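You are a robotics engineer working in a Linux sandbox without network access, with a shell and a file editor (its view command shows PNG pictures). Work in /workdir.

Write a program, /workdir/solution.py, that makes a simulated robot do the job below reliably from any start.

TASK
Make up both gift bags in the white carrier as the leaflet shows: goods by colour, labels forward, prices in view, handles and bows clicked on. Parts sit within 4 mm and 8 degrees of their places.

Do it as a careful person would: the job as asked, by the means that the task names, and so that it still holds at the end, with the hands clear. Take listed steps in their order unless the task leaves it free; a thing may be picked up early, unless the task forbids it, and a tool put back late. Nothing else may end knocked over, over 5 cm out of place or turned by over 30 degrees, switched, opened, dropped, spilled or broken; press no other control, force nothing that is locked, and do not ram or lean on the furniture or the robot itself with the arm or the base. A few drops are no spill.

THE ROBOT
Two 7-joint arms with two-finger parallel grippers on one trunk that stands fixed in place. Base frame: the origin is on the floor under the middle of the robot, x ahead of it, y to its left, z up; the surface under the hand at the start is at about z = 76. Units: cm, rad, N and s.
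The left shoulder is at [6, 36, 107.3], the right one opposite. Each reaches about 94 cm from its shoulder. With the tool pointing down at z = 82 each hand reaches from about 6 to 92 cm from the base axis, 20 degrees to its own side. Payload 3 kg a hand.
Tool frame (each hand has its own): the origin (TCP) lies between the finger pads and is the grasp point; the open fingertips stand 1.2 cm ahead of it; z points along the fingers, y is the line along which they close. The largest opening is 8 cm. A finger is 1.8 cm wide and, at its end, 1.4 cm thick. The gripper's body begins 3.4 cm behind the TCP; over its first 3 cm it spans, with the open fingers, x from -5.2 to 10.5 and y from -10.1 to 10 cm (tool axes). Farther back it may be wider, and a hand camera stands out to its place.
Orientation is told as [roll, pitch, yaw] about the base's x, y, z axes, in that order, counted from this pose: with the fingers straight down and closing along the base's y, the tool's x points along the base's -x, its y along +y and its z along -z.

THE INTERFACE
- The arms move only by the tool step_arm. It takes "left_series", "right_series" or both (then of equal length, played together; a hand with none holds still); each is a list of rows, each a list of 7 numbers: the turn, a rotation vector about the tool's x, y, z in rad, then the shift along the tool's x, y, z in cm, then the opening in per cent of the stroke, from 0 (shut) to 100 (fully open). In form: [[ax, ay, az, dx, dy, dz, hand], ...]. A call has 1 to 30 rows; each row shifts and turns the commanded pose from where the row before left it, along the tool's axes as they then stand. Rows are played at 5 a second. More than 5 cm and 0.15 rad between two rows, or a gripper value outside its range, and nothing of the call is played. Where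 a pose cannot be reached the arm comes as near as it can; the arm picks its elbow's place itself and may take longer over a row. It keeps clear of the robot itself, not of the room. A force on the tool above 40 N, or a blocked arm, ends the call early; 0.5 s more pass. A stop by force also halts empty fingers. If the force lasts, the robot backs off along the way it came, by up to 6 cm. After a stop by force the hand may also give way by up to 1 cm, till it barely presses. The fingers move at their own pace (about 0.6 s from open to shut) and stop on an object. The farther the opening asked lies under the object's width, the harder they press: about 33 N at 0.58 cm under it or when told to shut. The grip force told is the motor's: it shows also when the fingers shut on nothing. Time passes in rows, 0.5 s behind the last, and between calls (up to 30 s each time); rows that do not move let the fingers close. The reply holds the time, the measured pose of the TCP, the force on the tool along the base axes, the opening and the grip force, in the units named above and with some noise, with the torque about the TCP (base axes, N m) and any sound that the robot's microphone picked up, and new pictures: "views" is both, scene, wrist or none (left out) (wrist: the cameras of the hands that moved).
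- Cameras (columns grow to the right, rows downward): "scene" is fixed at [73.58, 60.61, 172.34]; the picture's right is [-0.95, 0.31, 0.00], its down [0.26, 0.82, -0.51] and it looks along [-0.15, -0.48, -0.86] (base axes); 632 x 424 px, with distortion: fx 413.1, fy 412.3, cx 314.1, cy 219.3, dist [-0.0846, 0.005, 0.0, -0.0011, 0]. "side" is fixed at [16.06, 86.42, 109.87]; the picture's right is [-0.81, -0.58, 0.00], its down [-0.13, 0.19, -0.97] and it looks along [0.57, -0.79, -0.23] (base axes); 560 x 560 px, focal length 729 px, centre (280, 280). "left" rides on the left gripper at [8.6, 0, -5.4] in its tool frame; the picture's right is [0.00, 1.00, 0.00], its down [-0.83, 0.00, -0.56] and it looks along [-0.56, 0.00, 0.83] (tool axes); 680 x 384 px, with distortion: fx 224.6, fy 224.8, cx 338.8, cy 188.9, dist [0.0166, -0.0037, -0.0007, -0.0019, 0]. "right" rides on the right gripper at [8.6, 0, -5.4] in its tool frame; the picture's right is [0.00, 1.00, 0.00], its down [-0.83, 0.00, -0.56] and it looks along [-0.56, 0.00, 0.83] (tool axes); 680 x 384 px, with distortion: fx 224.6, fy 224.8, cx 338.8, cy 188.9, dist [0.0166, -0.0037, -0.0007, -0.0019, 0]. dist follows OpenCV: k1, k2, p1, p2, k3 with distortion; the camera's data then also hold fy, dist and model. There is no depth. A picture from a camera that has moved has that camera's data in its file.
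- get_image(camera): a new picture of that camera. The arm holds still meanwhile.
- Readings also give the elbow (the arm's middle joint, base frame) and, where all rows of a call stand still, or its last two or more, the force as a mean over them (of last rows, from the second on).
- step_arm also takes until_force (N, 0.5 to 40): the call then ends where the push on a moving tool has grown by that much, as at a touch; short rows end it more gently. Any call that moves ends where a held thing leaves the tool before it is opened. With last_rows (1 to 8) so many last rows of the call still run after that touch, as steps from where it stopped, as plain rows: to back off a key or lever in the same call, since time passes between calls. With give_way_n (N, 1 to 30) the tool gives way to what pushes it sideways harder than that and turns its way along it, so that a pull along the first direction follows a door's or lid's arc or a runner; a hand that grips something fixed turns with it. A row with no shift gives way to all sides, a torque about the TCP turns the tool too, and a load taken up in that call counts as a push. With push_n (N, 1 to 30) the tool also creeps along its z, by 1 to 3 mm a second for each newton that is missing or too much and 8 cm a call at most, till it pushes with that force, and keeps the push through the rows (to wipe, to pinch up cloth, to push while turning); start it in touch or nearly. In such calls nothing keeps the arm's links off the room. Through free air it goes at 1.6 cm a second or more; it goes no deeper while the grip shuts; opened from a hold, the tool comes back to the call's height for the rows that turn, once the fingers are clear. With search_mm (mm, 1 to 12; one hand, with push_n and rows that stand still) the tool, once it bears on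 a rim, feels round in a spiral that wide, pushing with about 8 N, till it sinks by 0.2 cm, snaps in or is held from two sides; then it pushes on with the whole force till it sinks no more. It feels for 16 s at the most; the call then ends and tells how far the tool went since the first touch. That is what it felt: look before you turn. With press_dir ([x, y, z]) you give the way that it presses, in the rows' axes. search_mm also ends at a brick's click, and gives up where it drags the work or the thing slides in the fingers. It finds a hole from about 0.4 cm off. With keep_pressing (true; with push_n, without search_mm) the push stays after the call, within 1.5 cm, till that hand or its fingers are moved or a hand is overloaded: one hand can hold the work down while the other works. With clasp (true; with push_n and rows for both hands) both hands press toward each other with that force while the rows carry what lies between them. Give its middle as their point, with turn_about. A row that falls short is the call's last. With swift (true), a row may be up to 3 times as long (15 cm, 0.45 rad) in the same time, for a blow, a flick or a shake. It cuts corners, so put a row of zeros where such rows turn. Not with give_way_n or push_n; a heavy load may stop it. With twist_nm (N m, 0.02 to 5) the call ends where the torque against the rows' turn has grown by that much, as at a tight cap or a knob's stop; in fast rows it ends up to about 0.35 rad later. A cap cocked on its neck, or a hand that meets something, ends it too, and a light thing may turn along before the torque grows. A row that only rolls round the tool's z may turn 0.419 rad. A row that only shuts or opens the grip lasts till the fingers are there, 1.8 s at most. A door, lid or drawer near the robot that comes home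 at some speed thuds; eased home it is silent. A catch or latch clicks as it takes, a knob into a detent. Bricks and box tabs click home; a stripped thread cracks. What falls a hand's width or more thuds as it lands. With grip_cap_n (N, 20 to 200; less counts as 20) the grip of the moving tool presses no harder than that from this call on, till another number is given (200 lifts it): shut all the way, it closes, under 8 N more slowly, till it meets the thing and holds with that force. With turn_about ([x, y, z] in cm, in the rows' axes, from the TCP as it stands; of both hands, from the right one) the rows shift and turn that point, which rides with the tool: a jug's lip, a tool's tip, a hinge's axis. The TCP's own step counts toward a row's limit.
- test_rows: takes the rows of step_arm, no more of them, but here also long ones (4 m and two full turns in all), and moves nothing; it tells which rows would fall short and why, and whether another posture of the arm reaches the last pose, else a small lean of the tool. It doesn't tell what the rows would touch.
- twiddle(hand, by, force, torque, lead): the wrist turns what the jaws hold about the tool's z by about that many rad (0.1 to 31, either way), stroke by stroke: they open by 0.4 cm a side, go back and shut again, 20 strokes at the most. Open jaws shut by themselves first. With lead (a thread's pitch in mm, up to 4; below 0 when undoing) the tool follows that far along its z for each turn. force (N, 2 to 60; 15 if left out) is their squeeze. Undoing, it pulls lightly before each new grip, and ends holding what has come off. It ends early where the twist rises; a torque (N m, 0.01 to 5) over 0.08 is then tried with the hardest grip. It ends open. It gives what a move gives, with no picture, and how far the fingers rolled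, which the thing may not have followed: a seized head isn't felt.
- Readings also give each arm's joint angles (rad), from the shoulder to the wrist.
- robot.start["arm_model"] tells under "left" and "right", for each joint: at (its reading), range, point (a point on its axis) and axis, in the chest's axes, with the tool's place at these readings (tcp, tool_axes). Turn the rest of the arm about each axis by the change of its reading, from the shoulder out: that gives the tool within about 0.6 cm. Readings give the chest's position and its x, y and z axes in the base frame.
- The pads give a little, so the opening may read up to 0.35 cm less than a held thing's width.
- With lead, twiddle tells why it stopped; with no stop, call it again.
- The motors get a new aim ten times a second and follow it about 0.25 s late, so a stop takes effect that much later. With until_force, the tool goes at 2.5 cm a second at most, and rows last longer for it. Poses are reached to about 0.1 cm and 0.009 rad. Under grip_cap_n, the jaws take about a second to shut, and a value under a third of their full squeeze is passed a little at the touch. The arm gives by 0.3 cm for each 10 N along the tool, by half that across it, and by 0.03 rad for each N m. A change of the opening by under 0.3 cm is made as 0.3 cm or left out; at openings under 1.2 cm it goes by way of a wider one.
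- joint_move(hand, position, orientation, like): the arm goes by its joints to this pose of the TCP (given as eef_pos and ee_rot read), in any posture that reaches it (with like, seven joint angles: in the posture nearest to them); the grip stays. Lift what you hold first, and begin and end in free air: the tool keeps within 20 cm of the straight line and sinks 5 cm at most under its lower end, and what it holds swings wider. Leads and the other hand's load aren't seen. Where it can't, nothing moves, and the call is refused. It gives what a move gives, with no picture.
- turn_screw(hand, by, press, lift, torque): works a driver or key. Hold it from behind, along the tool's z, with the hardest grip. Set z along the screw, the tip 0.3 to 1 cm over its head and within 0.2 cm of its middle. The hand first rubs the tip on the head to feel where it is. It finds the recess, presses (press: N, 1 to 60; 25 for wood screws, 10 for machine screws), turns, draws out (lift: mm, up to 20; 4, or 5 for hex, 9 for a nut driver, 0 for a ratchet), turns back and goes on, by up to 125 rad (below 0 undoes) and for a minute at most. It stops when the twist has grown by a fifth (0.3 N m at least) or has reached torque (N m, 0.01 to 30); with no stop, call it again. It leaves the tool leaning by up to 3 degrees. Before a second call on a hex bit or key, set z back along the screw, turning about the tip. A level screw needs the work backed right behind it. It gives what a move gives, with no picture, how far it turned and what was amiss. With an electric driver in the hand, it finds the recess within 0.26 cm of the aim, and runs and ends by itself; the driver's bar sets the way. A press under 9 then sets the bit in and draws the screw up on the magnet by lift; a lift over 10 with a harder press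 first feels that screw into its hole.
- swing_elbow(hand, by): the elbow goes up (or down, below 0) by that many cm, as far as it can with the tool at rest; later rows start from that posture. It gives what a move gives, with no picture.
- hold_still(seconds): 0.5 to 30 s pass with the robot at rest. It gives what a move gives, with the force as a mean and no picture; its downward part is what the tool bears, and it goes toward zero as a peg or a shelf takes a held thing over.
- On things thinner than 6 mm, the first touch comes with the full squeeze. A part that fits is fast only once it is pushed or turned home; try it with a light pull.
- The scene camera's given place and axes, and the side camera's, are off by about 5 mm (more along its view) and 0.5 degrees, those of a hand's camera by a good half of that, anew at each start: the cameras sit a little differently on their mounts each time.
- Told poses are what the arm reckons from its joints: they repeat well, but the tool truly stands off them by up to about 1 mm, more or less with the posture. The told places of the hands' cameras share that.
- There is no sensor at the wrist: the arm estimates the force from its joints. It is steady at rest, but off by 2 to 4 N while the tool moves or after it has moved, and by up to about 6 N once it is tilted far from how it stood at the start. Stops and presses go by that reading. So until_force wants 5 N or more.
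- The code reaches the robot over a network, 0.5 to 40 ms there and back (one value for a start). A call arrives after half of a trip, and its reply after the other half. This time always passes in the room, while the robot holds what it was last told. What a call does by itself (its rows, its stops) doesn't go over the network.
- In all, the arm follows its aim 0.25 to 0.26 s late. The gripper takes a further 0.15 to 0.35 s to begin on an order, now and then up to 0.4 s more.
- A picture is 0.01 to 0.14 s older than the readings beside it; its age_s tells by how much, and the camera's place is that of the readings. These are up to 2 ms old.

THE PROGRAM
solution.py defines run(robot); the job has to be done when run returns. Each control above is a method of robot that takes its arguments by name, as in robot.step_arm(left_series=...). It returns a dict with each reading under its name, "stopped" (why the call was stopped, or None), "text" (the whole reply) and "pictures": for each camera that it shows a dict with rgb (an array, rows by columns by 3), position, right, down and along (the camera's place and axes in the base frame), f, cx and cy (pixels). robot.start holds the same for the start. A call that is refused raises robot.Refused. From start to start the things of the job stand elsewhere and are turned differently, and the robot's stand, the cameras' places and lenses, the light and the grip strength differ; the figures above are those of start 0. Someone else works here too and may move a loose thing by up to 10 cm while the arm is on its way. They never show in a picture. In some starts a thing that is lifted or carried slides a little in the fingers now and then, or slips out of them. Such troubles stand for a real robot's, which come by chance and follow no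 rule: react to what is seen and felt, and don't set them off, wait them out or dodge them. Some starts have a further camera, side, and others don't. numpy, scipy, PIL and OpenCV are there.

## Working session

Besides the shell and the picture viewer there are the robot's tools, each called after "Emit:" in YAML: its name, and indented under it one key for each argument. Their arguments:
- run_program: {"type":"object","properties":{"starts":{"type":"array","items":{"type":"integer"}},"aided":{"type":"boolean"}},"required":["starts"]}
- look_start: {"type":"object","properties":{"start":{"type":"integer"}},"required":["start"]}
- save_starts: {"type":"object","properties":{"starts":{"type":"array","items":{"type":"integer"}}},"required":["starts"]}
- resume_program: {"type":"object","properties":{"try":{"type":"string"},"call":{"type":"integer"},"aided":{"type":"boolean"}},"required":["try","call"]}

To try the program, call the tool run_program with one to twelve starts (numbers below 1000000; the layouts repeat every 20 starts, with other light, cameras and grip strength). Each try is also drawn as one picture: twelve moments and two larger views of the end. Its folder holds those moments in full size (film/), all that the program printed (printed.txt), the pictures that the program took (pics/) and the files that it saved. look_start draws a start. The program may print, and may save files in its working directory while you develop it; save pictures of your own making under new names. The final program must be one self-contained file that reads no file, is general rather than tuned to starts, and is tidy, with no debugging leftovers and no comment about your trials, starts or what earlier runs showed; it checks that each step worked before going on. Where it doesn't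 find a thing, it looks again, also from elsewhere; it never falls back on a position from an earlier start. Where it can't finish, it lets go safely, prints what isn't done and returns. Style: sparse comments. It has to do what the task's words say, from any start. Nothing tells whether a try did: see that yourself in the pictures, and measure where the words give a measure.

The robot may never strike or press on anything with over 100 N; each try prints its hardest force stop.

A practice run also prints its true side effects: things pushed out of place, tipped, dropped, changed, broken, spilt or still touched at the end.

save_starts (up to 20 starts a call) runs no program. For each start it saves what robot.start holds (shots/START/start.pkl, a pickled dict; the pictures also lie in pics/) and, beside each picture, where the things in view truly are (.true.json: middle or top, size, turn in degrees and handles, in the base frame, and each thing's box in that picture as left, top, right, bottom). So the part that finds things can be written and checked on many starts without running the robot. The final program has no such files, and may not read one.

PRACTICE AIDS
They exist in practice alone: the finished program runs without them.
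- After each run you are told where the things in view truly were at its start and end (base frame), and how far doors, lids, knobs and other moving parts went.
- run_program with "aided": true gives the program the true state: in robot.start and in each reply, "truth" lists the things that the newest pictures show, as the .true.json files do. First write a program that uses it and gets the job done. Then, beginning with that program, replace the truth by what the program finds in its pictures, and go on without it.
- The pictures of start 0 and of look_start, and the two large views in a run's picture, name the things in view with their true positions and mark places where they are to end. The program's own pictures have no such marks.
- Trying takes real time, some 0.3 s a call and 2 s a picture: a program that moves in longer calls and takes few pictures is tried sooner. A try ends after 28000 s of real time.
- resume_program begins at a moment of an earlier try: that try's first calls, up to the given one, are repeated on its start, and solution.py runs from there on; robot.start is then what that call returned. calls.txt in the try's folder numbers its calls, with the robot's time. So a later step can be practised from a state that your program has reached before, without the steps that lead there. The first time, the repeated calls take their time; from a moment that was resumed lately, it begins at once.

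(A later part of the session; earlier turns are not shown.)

View /workdir/tmp/a.png

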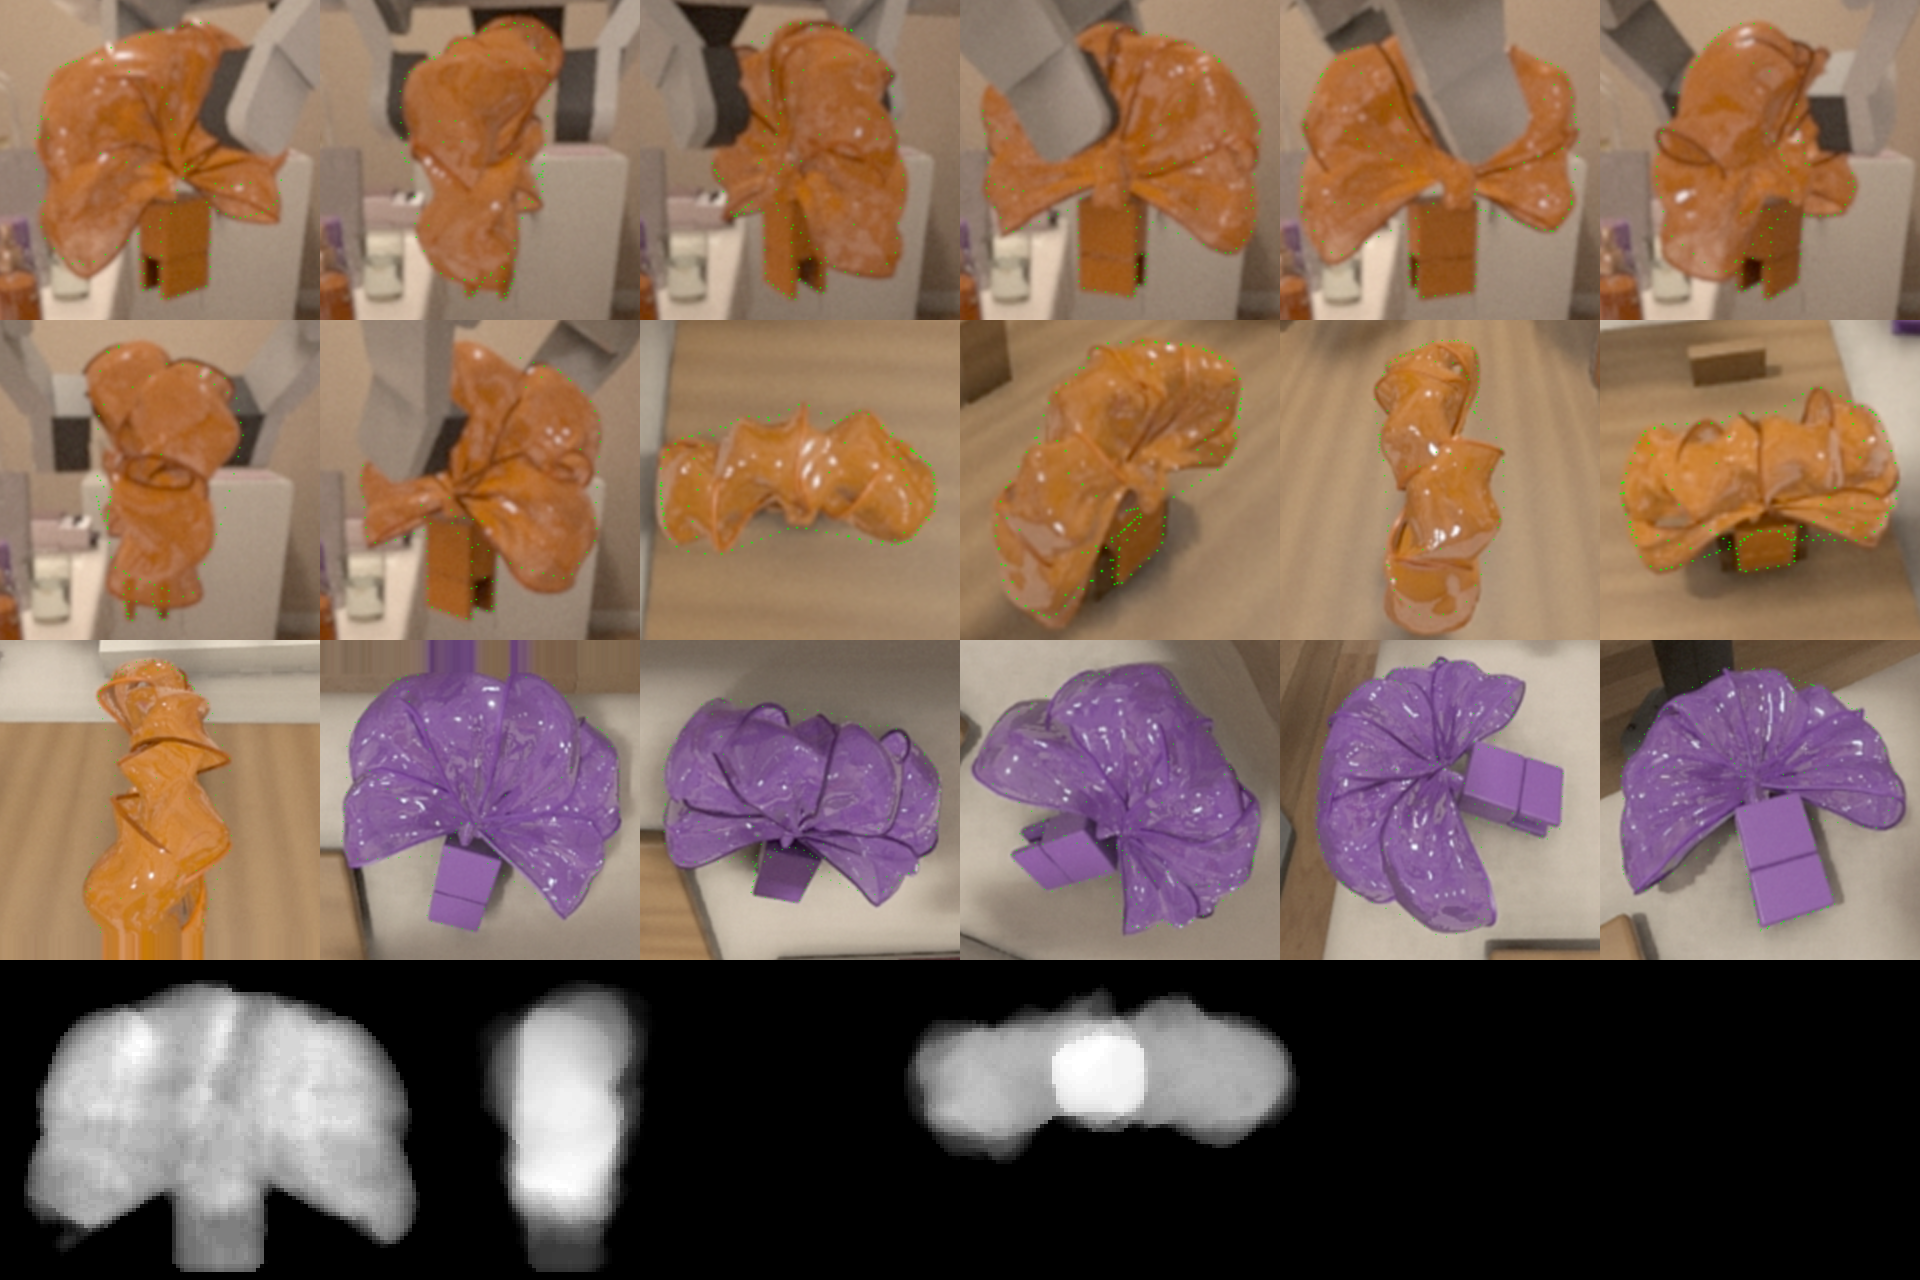

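```bash
cd /workdir && ls -la . src tmp runs && cat build.sh && wc -l src/*
```

```text
.:
total 92
drwxr-xr-x  8 agent agent  4096 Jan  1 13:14 .
drwxr-xr-x 22 root  root   4096 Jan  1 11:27 ..
-rwxr-xr-x  1 agent agent   326 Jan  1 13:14 build.sh
drwxr-xr-x  2 agent agent  4096 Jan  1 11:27 pics
drwxr-xr-x  8 agent agent  4096 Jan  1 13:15 runs
drwxr-xr-x 22 agent agent  4096 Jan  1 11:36 shots
-rw-r--r--  1 agent agent 50923 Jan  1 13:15 solution.py
drwxr-xr-x  2 agent agent  4096 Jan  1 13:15 src
drwxr-xr-x  3 agent agent  4096 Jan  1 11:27 start0
drwxr-xr-x  2 agent agent  4096 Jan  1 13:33 tmp

runs:
total 32
drwxr-xr-x 8 agent agent 4096 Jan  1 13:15 .
drwxr-xr-x 8 agent agent 4096 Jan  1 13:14 ..
drwxr-xr-x 3 agent agent 4096 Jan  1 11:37 002_start11
drwxr-xr-x 4 agent agent 4096 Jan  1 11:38 003_start0
drwxr-xr-x 4 agent agent 4096 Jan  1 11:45 004_start0
drwxr-xr-x 4 agent agent 4096 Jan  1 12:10 005_start0
drwxr-xr-x 4 agent agent 4096 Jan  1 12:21 006_start0
drwxr-xr-x 4 agent agent 4096 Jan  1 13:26 007_start0

src:
total 124
drwxr-xr-x 2 agent agent  4096 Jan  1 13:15 .
drwxr-xr-x 8 agent agent  4096 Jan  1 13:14 ..
-rw-r--r-- 1 agent agent  4716 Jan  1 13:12 a_geom.py
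-rw-r--r-- 1 agent agent  5472 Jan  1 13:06 b_shapes.py
-rw-r--r-- 1 agent agent  4445 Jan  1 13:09 c_parts.py
-rw-r--r-- 1 agent agent  8855 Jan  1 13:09 d_sight.py
-rw-r--r-- 1 agent agent   489 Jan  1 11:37 e1.py
-rw-r--r-- 1 agent agent  4493 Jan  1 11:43 e2.py
-rw-r--r-- 1 agent agent  5689 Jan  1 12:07 e3.py
-rw-r--r-- 1 agent agent  5353 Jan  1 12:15 e4.py
-rw-r--r-- 1 agent agent  4673 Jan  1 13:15 e5.py
-rw-r--r-- 1 agent agent  2902 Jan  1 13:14 e_calib.py
-rw-r--r-- 1 agent agent 10072 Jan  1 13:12 g_motion.py
-rw-r--r-- 1 agent agent  4448 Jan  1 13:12 h_plan.py
-rw-r--r-- 1 agent agent  3349 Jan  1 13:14 i_look.py
-rw-r--r-- 1 agent agent  1991 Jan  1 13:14 x_dev.py
-rw-r--r-- 1 agent agent  5712 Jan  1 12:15 x_explore.py
-rw-r--r-- 1 agent agent  2357 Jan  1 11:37 xlib.py

tmp:
total 152348
drwxr-xr-x 2 agent agent     4096 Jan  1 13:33 .
drwxr-xr-x 8 agent agent     4096 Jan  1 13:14 ..
-rw-r--r-- 1 agent agent 58096710 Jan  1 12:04 S0.pkl
-rw-r--r-- 1 agent agent 60608497 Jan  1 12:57 S6.pkl
-rw-r--r-- 1 agent agent  2339214 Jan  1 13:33 a.png
-rw-r--r-- 1 agent agent   105804 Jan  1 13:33 b.png
-rw-r--r-- 1 agent agent     3514 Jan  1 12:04 ba.py
-rw-r--r-- 1 agent agent 21957892 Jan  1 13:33 bow.pkl
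-rw-r--r-- 1 agent agent     2265 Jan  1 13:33 bow1.py
-rw-r--r-- 1 agent agent     4735 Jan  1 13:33 bow2.py
-rw-r--r-- 1 agent agent  2900664 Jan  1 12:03 c.png
-rw-r--r-- 1 agent agent  1950976 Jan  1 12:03 d.png
-rw-r--r-- 1 agent agent     1991 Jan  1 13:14 fake.py
-rw-r--r-- 1 agent agent     4598 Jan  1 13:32 lib.py
-rw-r--r-- 1 agent agent  4002586 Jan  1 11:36 m0.png
-rw-r--r-- 1 agent agent  3967861 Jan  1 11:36 m1.png
-rw-r--r-- 1 agent agent     1502 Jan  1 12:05 meas.py
-rw-r--r-- 1 agent agent      628 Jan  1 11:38 mont.py
-rw-r--r-- 1 agent agent      668 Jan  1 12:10 show.py
-rw-r--r-- 1 agent agent      328 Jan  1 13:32 t1.py
-rw-r--r-- 1 agent agent      303 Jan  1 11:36 truth.py
#!/bin/bash
# build.sh            -> final solution.py ; build.sh dev FILE... -> with dev helpers
cd /workdir
if [ "$1" = dev ]; then shift; cat src/[a-m]_*.py src/x_dev.py "$@" > solution.py; else cat src/[a-m]_*.py > solution.py; fi
python -c "import ast;ast.parse(open('/workdir/solution.py').read())" && wc -l solution.py
  139 src/a_geom.py
  114 src/b_shapes.py
   97 src/c_parts.py
  168 src/d_sight.py
   12 src/e1.py
   24 src/e2.py
   39 src/e3.py
   41 src/e4.py
   71 src/e5.py
   52 src/e_calib.py
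  213 src/g_motion.py
   94 src/h_plan.py
   68 src/i_look.py
   30 src/x_dev.py
   92 src/x_explore.py
   42 src/xlib.py
 1296 total
```

```bash
cd /workdir && cat src/a_geom.py src/b_shapes.py src/c_parts.py
```

```text
import base64
import itertools
import zlib
from functools import lru_cache

import cv2
import numpy as np
from scipy.optimize import least_squares
from scipy.spatial import ConvexHull, cKDTree
from scipy.spatial.transform import Rotation

HANDS = ("left", "right")
TABLE = 76.0
EX, EY, EZ = np.eye(3)


# ---------------------------------------------------------------- frames

def frame(p=(0, 0, 0), R=None):
    T = np.eye(4)
    T[:3, 3] = p
    if R is not None:
        T[:3, :3] = R
    return T


def shift(x=0.0, y=0.0, z=0.0):
    return frame((x, y, z))


def spin(vector):
    return cv2.Rodrigues(np.asarray(vector, float))[0]


def turn(axis, degrees):
    return frame(R=spin(np.asarray(axis, float) * np.radians(degrees)))


def twist(x):
    return frame(x[:3], spin(x[3:]))


def inv(T):
    return frame(-T[:3, :3].T @ T[:3, 3], T[:3, :3].T)


def apply(T, points):
    return np.asarray(points, float) @ T[:3, :3].T + T[:3, 3]


def moved(T, by):
    return frame(T[:3, 3] + by, T[:3, :3])


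def rotvec(R):
    return Rotation.from_matrix(R[..., :3, :3]).as_rotvec()


def apart(A, B):
    """Distance (cm) and angle (degrees) between two frames."""
    return np.linalg.norm(A[:3, 3] - B[:3, 3]), np.degrees(np.linalg.norm(rotvec(inv(A) @ B)))


def unit(v):
    v = np.asarray(v, float)
    return v / np.maximum(np.linalg.norm(v, axis=-1, keepdims=True), 1e-9)


def heading(v):
    return np.degrees(np.arctan2(v[1], v[0]))


def upright(x, y, z, yaw):
    return shift(x, y, z) @ turn(EZ, yaw)


DOWN = turn(EY, 180)


# ---------------------------------------------------------------- arm kinematics

SHOULDER = {"left": np.array([6.0, 36.0, 107.3]), "right": np.array([6.0, -36.0, 107.3])}
JOINT_SIGN = {"left": np.array([-1.0, 1, -1, 1, -1, 1, -1]), "right": np.ones(7)}
JOINT_LOW = np.array([-2.862, -1.728, -2.862, 0.47, -2.862, -0.576, -3.648])
JOINT_HIGH = np.array([2.862, 1.728, 2.862, 3.037, 2.862, 3.124, 2.077])
LINKS = np.array([[0, 0, 0], [0, 0, 0], [8.25, 0, 31.6], [-8.25, 0, 38.4], [0, 0, 0], [-8.8, 0, 20.7], [0, 0, 0]])
LEVER = 30.0


def chain(hand, q):
    """Tool frames, joint points and joint axes for a batch of postures."""
    n = len(q)
    R, p = np.tile(np.eye(3), (n, 1, 1)), np.tile(SHOULDER[hand], (n, 1))
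    points, axes = np.empty((n, 7, 3)), np.empty((n, 7, 3))
    a = q * JOINT_SIGN[hand]
    cos, sin = np.cos(a)[..., None], np.sin(a)[..., None]
    for j in range(7):
        k, u, v = (1, 2, 0) if j % 2 else (2, 0, 1)
        points[:, j], axes[:, j] = p, R[:, :, k] * JOINT_SIGN[hand][j]
        R[:, :, u], R[:, :, v] = (cos[:, j] * R[:, :, u] + sin[:, j] * R[:, :, v],
                                  cos[:, j] * R[:, :, v] - sin[:, j] * R[:, :, u])
        p = p + R @ LINKS[j]
    T = np.tile(np.eye(4), (n, 1, 1))
    T[:, :3, :3], T[:, :3, 3] = R, p
    return T, points, axes


def solve_arm(hand, goals, q, rounds=40, margin=0.06):
    """Damped least squares from postures q; returns the postures and which goals they meet."""
    q = np.array(q, float)
    low, high = JOINT_LOW + margin, JOINT_HIGH - margin
    for i in range(rounds + 1):
        T, points, axes = chain(hand, q)
        error = np.hstack([(goals[:, :3, 3] - T[:, :3, 3]) / LEVER,
                           rotvec(goals[:, :3, :3] @ T[:, :3, :3].transpose(0, 2, 1))])
        size = np.linalg.norm(error, axis=1)
        if i == rounds or (i > 1 and size.max() < 1e-3):
            break
        J = np.concatenate([np.cross(axes, T[:, None, :3, 3] - points) / LEVER, axes], 2).transpose(0, 2, 1)
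        wish = (np.clip(low + 0.4 - q, 0, None) - np.clip(q - high + 0.4, 0, None)) * 0.3
        wish[:, 2] -= 0.05 * q[:, 2]
        wish *= i < rounds - 3
        back = J.transpose(0, 2, 1) @ np.linalg.inv(J @ J.transpose(0, 2, 1) + 2e-3 * np.eye(6))
        step = wish + (back @ (error - (J @ wish[..., None])[..., 0])[..., None])[..., 0]
        q = np.clip(q + step / np.maximum(1, np.abs(step).max(1, keepdims=True) / 0.4), low, high)
    return q, size < 4e-3


def postures(hand, goals):
    """Elbow-up postures for a batch of tool frames, and which of them are within reach."""
    goals = np.asarray(goals)
    side = JOINT_SIGN[hand][0]
    offset = goals[:, :3, 3] - 20.7 * goals[:, :3, 2] - SHOULDER[hand]
    q = np.tile([0.0, 0.35, 0.0, 1.7, 0.0, 1.1, 0.0], (len(goals), 1))
    q[:, 0] = np.arctan2(offset[:, 1], offset[:, 0]) * side
    change = Rotation.from_matrix(chain(hand, q)[0][:, :3, :3].transpose(0, 2, 1) @ goals[:, :3, :3]).as_quat()
    roll = 2 * np.arctan2(change[:, 2], change[:, 3]) * side
    q[:, 6] = np.clip((roll + 0.785 + np.pi) % (2 * np.pi) - np.pi - 0.785, JOINT_LOW[6], JOINT_HIGH[6])
    return solve_arm(hand, goals, q)


# ---------------------------------------------------------------- shapes

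TINT, PLAIN, BULK, CLEAR = range(4)


class Solid:
    """A convex piece. Its look: in the bag's colour, with plain edges, merely opaque, or see-through."""

    def __init__(self, corners, look):
        self.hull, self.look = ConvexHull(np.asarray(corners, float)), look
        self.corners = self.hull.points[self.hull.vertices]
        self.planes = self.hull.equations[np.unique(self.hull.equations.round(3) + 0.0, axis=0, return_index=True)[1]]

    def skin(self, step):
        points = []
        for a, b, c in self.hull.points[self.hull.simplices]:
            n = int(max(np.linalg.norm(b - a), np.linalg.norm(c - a), np.linalg.norm(c - b)) / step * 1.5) + 1
            i, j = np.nonzero(np.add.outer(np.arange(n + 1), np.arange(n + 1)) <= n)
            points.append(a + np.outer(i / n, b - a) + np.outer(j / n, c - a))
        return thin(np.vstack([self.corners] + points), step)

    def edges(self):
        normals = self.hull.equations[:, :3]
        return [edge(*self.hull.points[np.delete(face, k)], normals[i], normals[j], self.look)
                for i, face in enumerate(self.hull.simplices) for k, j in enumerate(self.hull.neighbors[i])
                if j > i and normals[i] @ normals[j] < 0.9999]


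def thin(points, step):
    return points[np.sort(np.unique(np.floor(points / step + 0.37), axis=0, return_index=True)[1])]


def edge(a, b, one, other, look):
    """Rows of point, tangent, both face normals and look along a straight edge."""
    n = max(1, round(np.linalg.norm(b - a) / 0.35))
    return np.c_[a + np.outer((np.arange(n) + 0.5) / n, b - a), np.tile(np.r_[unit(b - a), one, other, look], (n, 1))]


def mark(corners, normal, look=TINT):
    """The closed outline of a hole or a print on a face."""
    corners = np.asarray(corners, float)
    return np.vstack([edge(a, b, normal, normal, look) for a, b in zip(corners, np.roll(corners, -1, 0))])


def ring(x, y, z, r, sides=32, squash=1.0):
    a = (np.arange(sides) + 0.5) * 2 * np.pi / sides
    return np.c_[x + r * np.cos(a), y + r * squash * np.sin(a), np.full(sides, z)]


def box(xs, ys, zs, look=BULK):
    return Solid(list(itertools.product(xs, ys, zs)), look)


def lathe(profile, look, sides=32, squash=1.0):
    return Solid(np.vstack([ring(0, 0, z, r, sides, squash) for r, z in profile]), look)


def rod(a, b, r, look, sides=12):
    along = unit(np.subtract(b, a))
    across = unit(np.cross(along, EY if abs(along[1]) < 0.9 else EX))
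    circle = ring(0, 0, 0, r, sides) @ np.array([across, np.cross(along, across), along])
    return Solid(np.vstack([circle + a, circle + b]), look)


class Shape:
    """A rigid body made of convex pieces, with the marks and prints that it bears."""

    def __init__(self, solids, marks=(), prints=(), step=0.6):
        self.solids, self.prints = solids, prints
        self.planes, self.firsts = self.stack(solids)
        self.opaque = self.stack([s for s in solids if s.look != CLEAR])
        self.corners = np.vstack([s.corners for s in solids])
        self.low, self.high = self.corners.min(0), self.corners.max(0)
        self.middle, self.radius = (self.low + self.high) / 2, np.linalg.norm(self.high - self.low) / 2
        skin = np.vstack([s.skin(step) for s in solids])
        self.skin = skin[self.gap(skin) > -0.05]
        edges = np.vstack([np.zeros((0, 13))] + [e for s in solids if s.look < BULK for e in s.edges()])
        point, one, other = edges[:, :3], edges[:, 6:9], edges[:, 9:12]
        bare = np.minimum(self.gap(point + 0.04 * (one - 0.5 * other), self.opaque),
                          self.gap(point + 0.04 * (other - 0.5 * one), self.opaque)) > 0
        self.edges = np.vstack([edges[bare], *marks])

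    @staticmethod
    def stack(solids):
        return np.vstack([s.planes for s in solids]), np.cumsum([0] + [len(s.planes) for s in solids[:-1]])

    def gap(self, points, pieces=None):
        """How far points lie outside (never overstated); below zero inside."""
        planes, firsts = pieces or (self.planes, self.firsts)
        return np.maximum.reduceat(points @ planes[:, :3].T + planes[:, 3], firsts, 1).min(1)

    def clearance(self, T, points, limit=3.0):
        """The least gap, up to the limit, between points and this body at frame T."""
        local = (points - T[:3, 3]) @ T[:3, :3]
        local = local[((local > self.low - limit) & (local < self.high + limit)).all(1)]
        return min(limit, self.gap(local).min()) if len(local) else limit

    def hides(self, T, eye, points, grow):
        """Which points this body at frame T screens from the eye."""
        eye, points = (eye - T[:3, 3]) @ T[:3, :3], (points - T[:3, 3]) @ T[:3, :3]
        rays = points - eye
        nearest = np.clip(rays @ (self.middle - eye) / (rays ** 2).sum(1), 0, 1)[:, None] * rays + eye
        hidden = np.linalg.norm(nearest - self.middle, axis=1) < self.radius + grow
        if hidden.any():
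            planes, firsts = self.opaque
            a = planes[:, :3] @ eye + planes[:, 3] - grow
            b = points[hidden] @ planes[:, :3].T + planes[:, 3] - grow
            t = a / np.where(np.abs(a - b) < 1e-9, 1e-9, a - b)
            enter = np.where(a > 0, np.where(b < 0, t, 9), 0)
            leave = np.where((a <= 0) & (b > 0), t, 1)
            hidden[hidden] = (np.maximum.reduceat(enter, firsts, 1) < np.minimum.reduceat(leave, firsts, 1)).any(1)
        return hidden


# ---------------------------------------------------------------- the hand and the parts
# A part's frame has x to its right, y to its back and z up, from the middle of its foot.

CAMERA = frame((8.6, 0, -5.4), np.array([[0, 1, 0], [-0.8264, 0, -0.5632], [-0.5632, 0, 0.8264]]).T)


def mirrored(levels):
    return [(x * a, y * b, z) for x, y, z in levels for a in (-1, 1) for b in (-1, 1)]


PALM = Shape([Solid(mirrored([(1.9, 10.2, -3.4), (3.2, 10.3, -8), (3.2, 10.3, -10.5)]), BULK),
              box((-5.3, 0), (-1.5, 1.5), (-9.5, -4.2)), box((8.75, 10.7), (-1.5, 1.5), (-8.1, -4.4)),
              rod((3, 0, -10), (9, 0, -7.2), 0.9, BULK, 6), lathe([(4.7, -10), (5.2, -29)], BULK, 8),
              rod((0, 0, -14), (-6.3, -6.3, -14), 3.2, BULK, 6)], step=1.3)


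@lru_cache(None)
def fingers(opening):
    levels = ((0.9, 1.4, 1.2), (1.0, 1.55, -0.7), (1.05, 2.6, -2.6), (1.05, 2.6, -3.5))
    return Shape([Solid([(x, side * (opening / 2 + y), z) for half, thick, z in levels
                         for x in (-half, half) for y in (0, thick)], BULK) for side in (-1, 1)], step=0.4)


def oblong(xs, ys, z):
    return [(xs[0], ys[0], z), (xs[1], ys[0], z), (xs[1], ys[1], z), (xs[0], ys[1], z)]


def tote_shape():
    solids = [box((-6.45, 6.45), (-5.35, 5.35), (0, 0.2), TINT), box((-6.15, 6.15), (-4.95, 0.15), (0.2, 7), TINT),
              box((-6.15, 6.15), (0.1, 5.15), (0.2, 3.5), TINT)]
    marks = [mark(oblong((2.75, 6.0), (-4.5, -4.1), 7), EZ), mark(ring(3.65, 2.7, 3.5, 2.4, 40), EZ)]
    for s in (-1, 1):
        for zs, look in (((8.75, 9.5), TINT), ((0.2, 8.75), CLEAR)):
            solids += [box((s * 6.15, s * 6.45), (-5.35, 5.35), zs, look), box((-6.45, 6.45), (s * 5.05, s * 5.35), zs, look)]
        solids.append(box((s * 6.45, s * 7.85), (-0.75, 0.75), (5.5, 9.0), TINT))
        marks.append(mark(ring(s * 7.1, 0, 9.0, 0.45, 10), EZ))
    return Shape(solids, marks)


def carrier_shape():
    solids = [box((-16.5, 16.5), (s * 5.6, s * 6.6), (0, 2.4), PLAIN) for s in (-1, 1)]
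    solids += [box(xs, (-6.6, 6.6), (0, 2.4), PLAIN) for xs in ((-16.5, -15.5), (-2.1, 2.1), (15.5, 16.5))]
    label = [(x, -6.6, z) for x, z, _ in oblong((-10, 10), (0.3, 2.1), 0)]
    return Shape(solids + [box((-16, 16), (-6, 6), (0, 0.4))], [mark(label, -EY, PLAIN)], step=0.8)


def handle_shape():
    arc = [(2.6 + 4.5 * np.cos(a), 0, 11.6 + 4.5 * np.sin(a)) for a in np.linspace(0, np.pi / 2, 9)]
    half = np.array([(7.1, 0, 0)] + arc)
    line = np.vstack([half, half[::-1] * (-1, 1, 1)])
    return Shape([rod(a, b, 0.3, TINT) for a, b in zip(line, line[1:])], step=0.4)


def gel_shape():
    return Shape([lathe([(1.82, 13.7), (1.82, 16.8), (1.65, 17)], TINT),
                  lathe([(2.6, 0), (3.15, 1.0), (3.2, 2.0), (3.2, 11.2), (2.7, 12.7)], TINT, squash=0.675),
                  lathe([(3.3, 0.5), (3.3, 12), (2, 13.7)], CLEAR, 16, 0.69)])


def mist_shape():
    return Shape([lathe([(2.15, 0.2), (2.15, 13.7)], TINT), lathe([(1.2, 15.1), (1.2, 16.85)], PLAIN),
                  lathe([(2.25, 0), (2.25, 14.3), (1.6, 15)], CLEAR, 16), lathe([(1.6, 15), (1.6, 19.4)], CLEAR, 16)])


def pouf_shape():
    angles = np.linspace(0.25, np.pi - 0.15, 12)
    return Shape([lathe([(3.3 * np.sin(a), 4.4 - 4.5 * np.cos(a)) for a in angles], TINT, 20, 0.6)])


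def bow_shape():
    fan = [(x, y, z) for x, z in ((3, 1.6), (3.9, 3.5), (3.2, 5.6), (1.3, 7)) for x in (-x, x) for y in (-0.6, 0.6)]
    return Shape([Solid(fan + [(0, -1.7, 4.5), (0, 1.7, 4.5)], TINT), box((-0.9, 0.9), (-0.6, 0.6), (0, 2.7), TINT)], step=0.4)


def flag_shape():
    return Shape([box((-2.1, 2.1), (-0.1, 0.1), (5.5, 9.5), PLAIN), box((-1.5, 1.5), (-0.1, 0.1), (0, 5.5), PLAIN)], step=0.4)


def leaflet_shape():
    return Shape([Solid([(x, y, z) for x in (-21, 21) for y, z in ((0, 0), (7.4, 29.6), (11.5, 0))], BULK)], step=1.2)


SHAPES = {"tote": tote_shape(), "carrier": carrier_shape(), "handle": handle_shape(), "gel": gel_shape(),
          "mist": mist_shape(), "pouf": pouf_shape(), "bow": bow_shape(), "flag": flag_shape(), "leaflet": leaflet_shape()}


class Thing:
    def __init__(self, kind, colour=None, pose=None, shape=None):
        self.kind, self.colour, self.pose, self.shape = kind, colour, pose, shape or SHAPES[kind]
        self.name = f"{colour} {kind}" if colour else kind
        self.holder = self.host = None

    @property
    def middle(self):
        return apply(self.pose, self.shape.middle)
```

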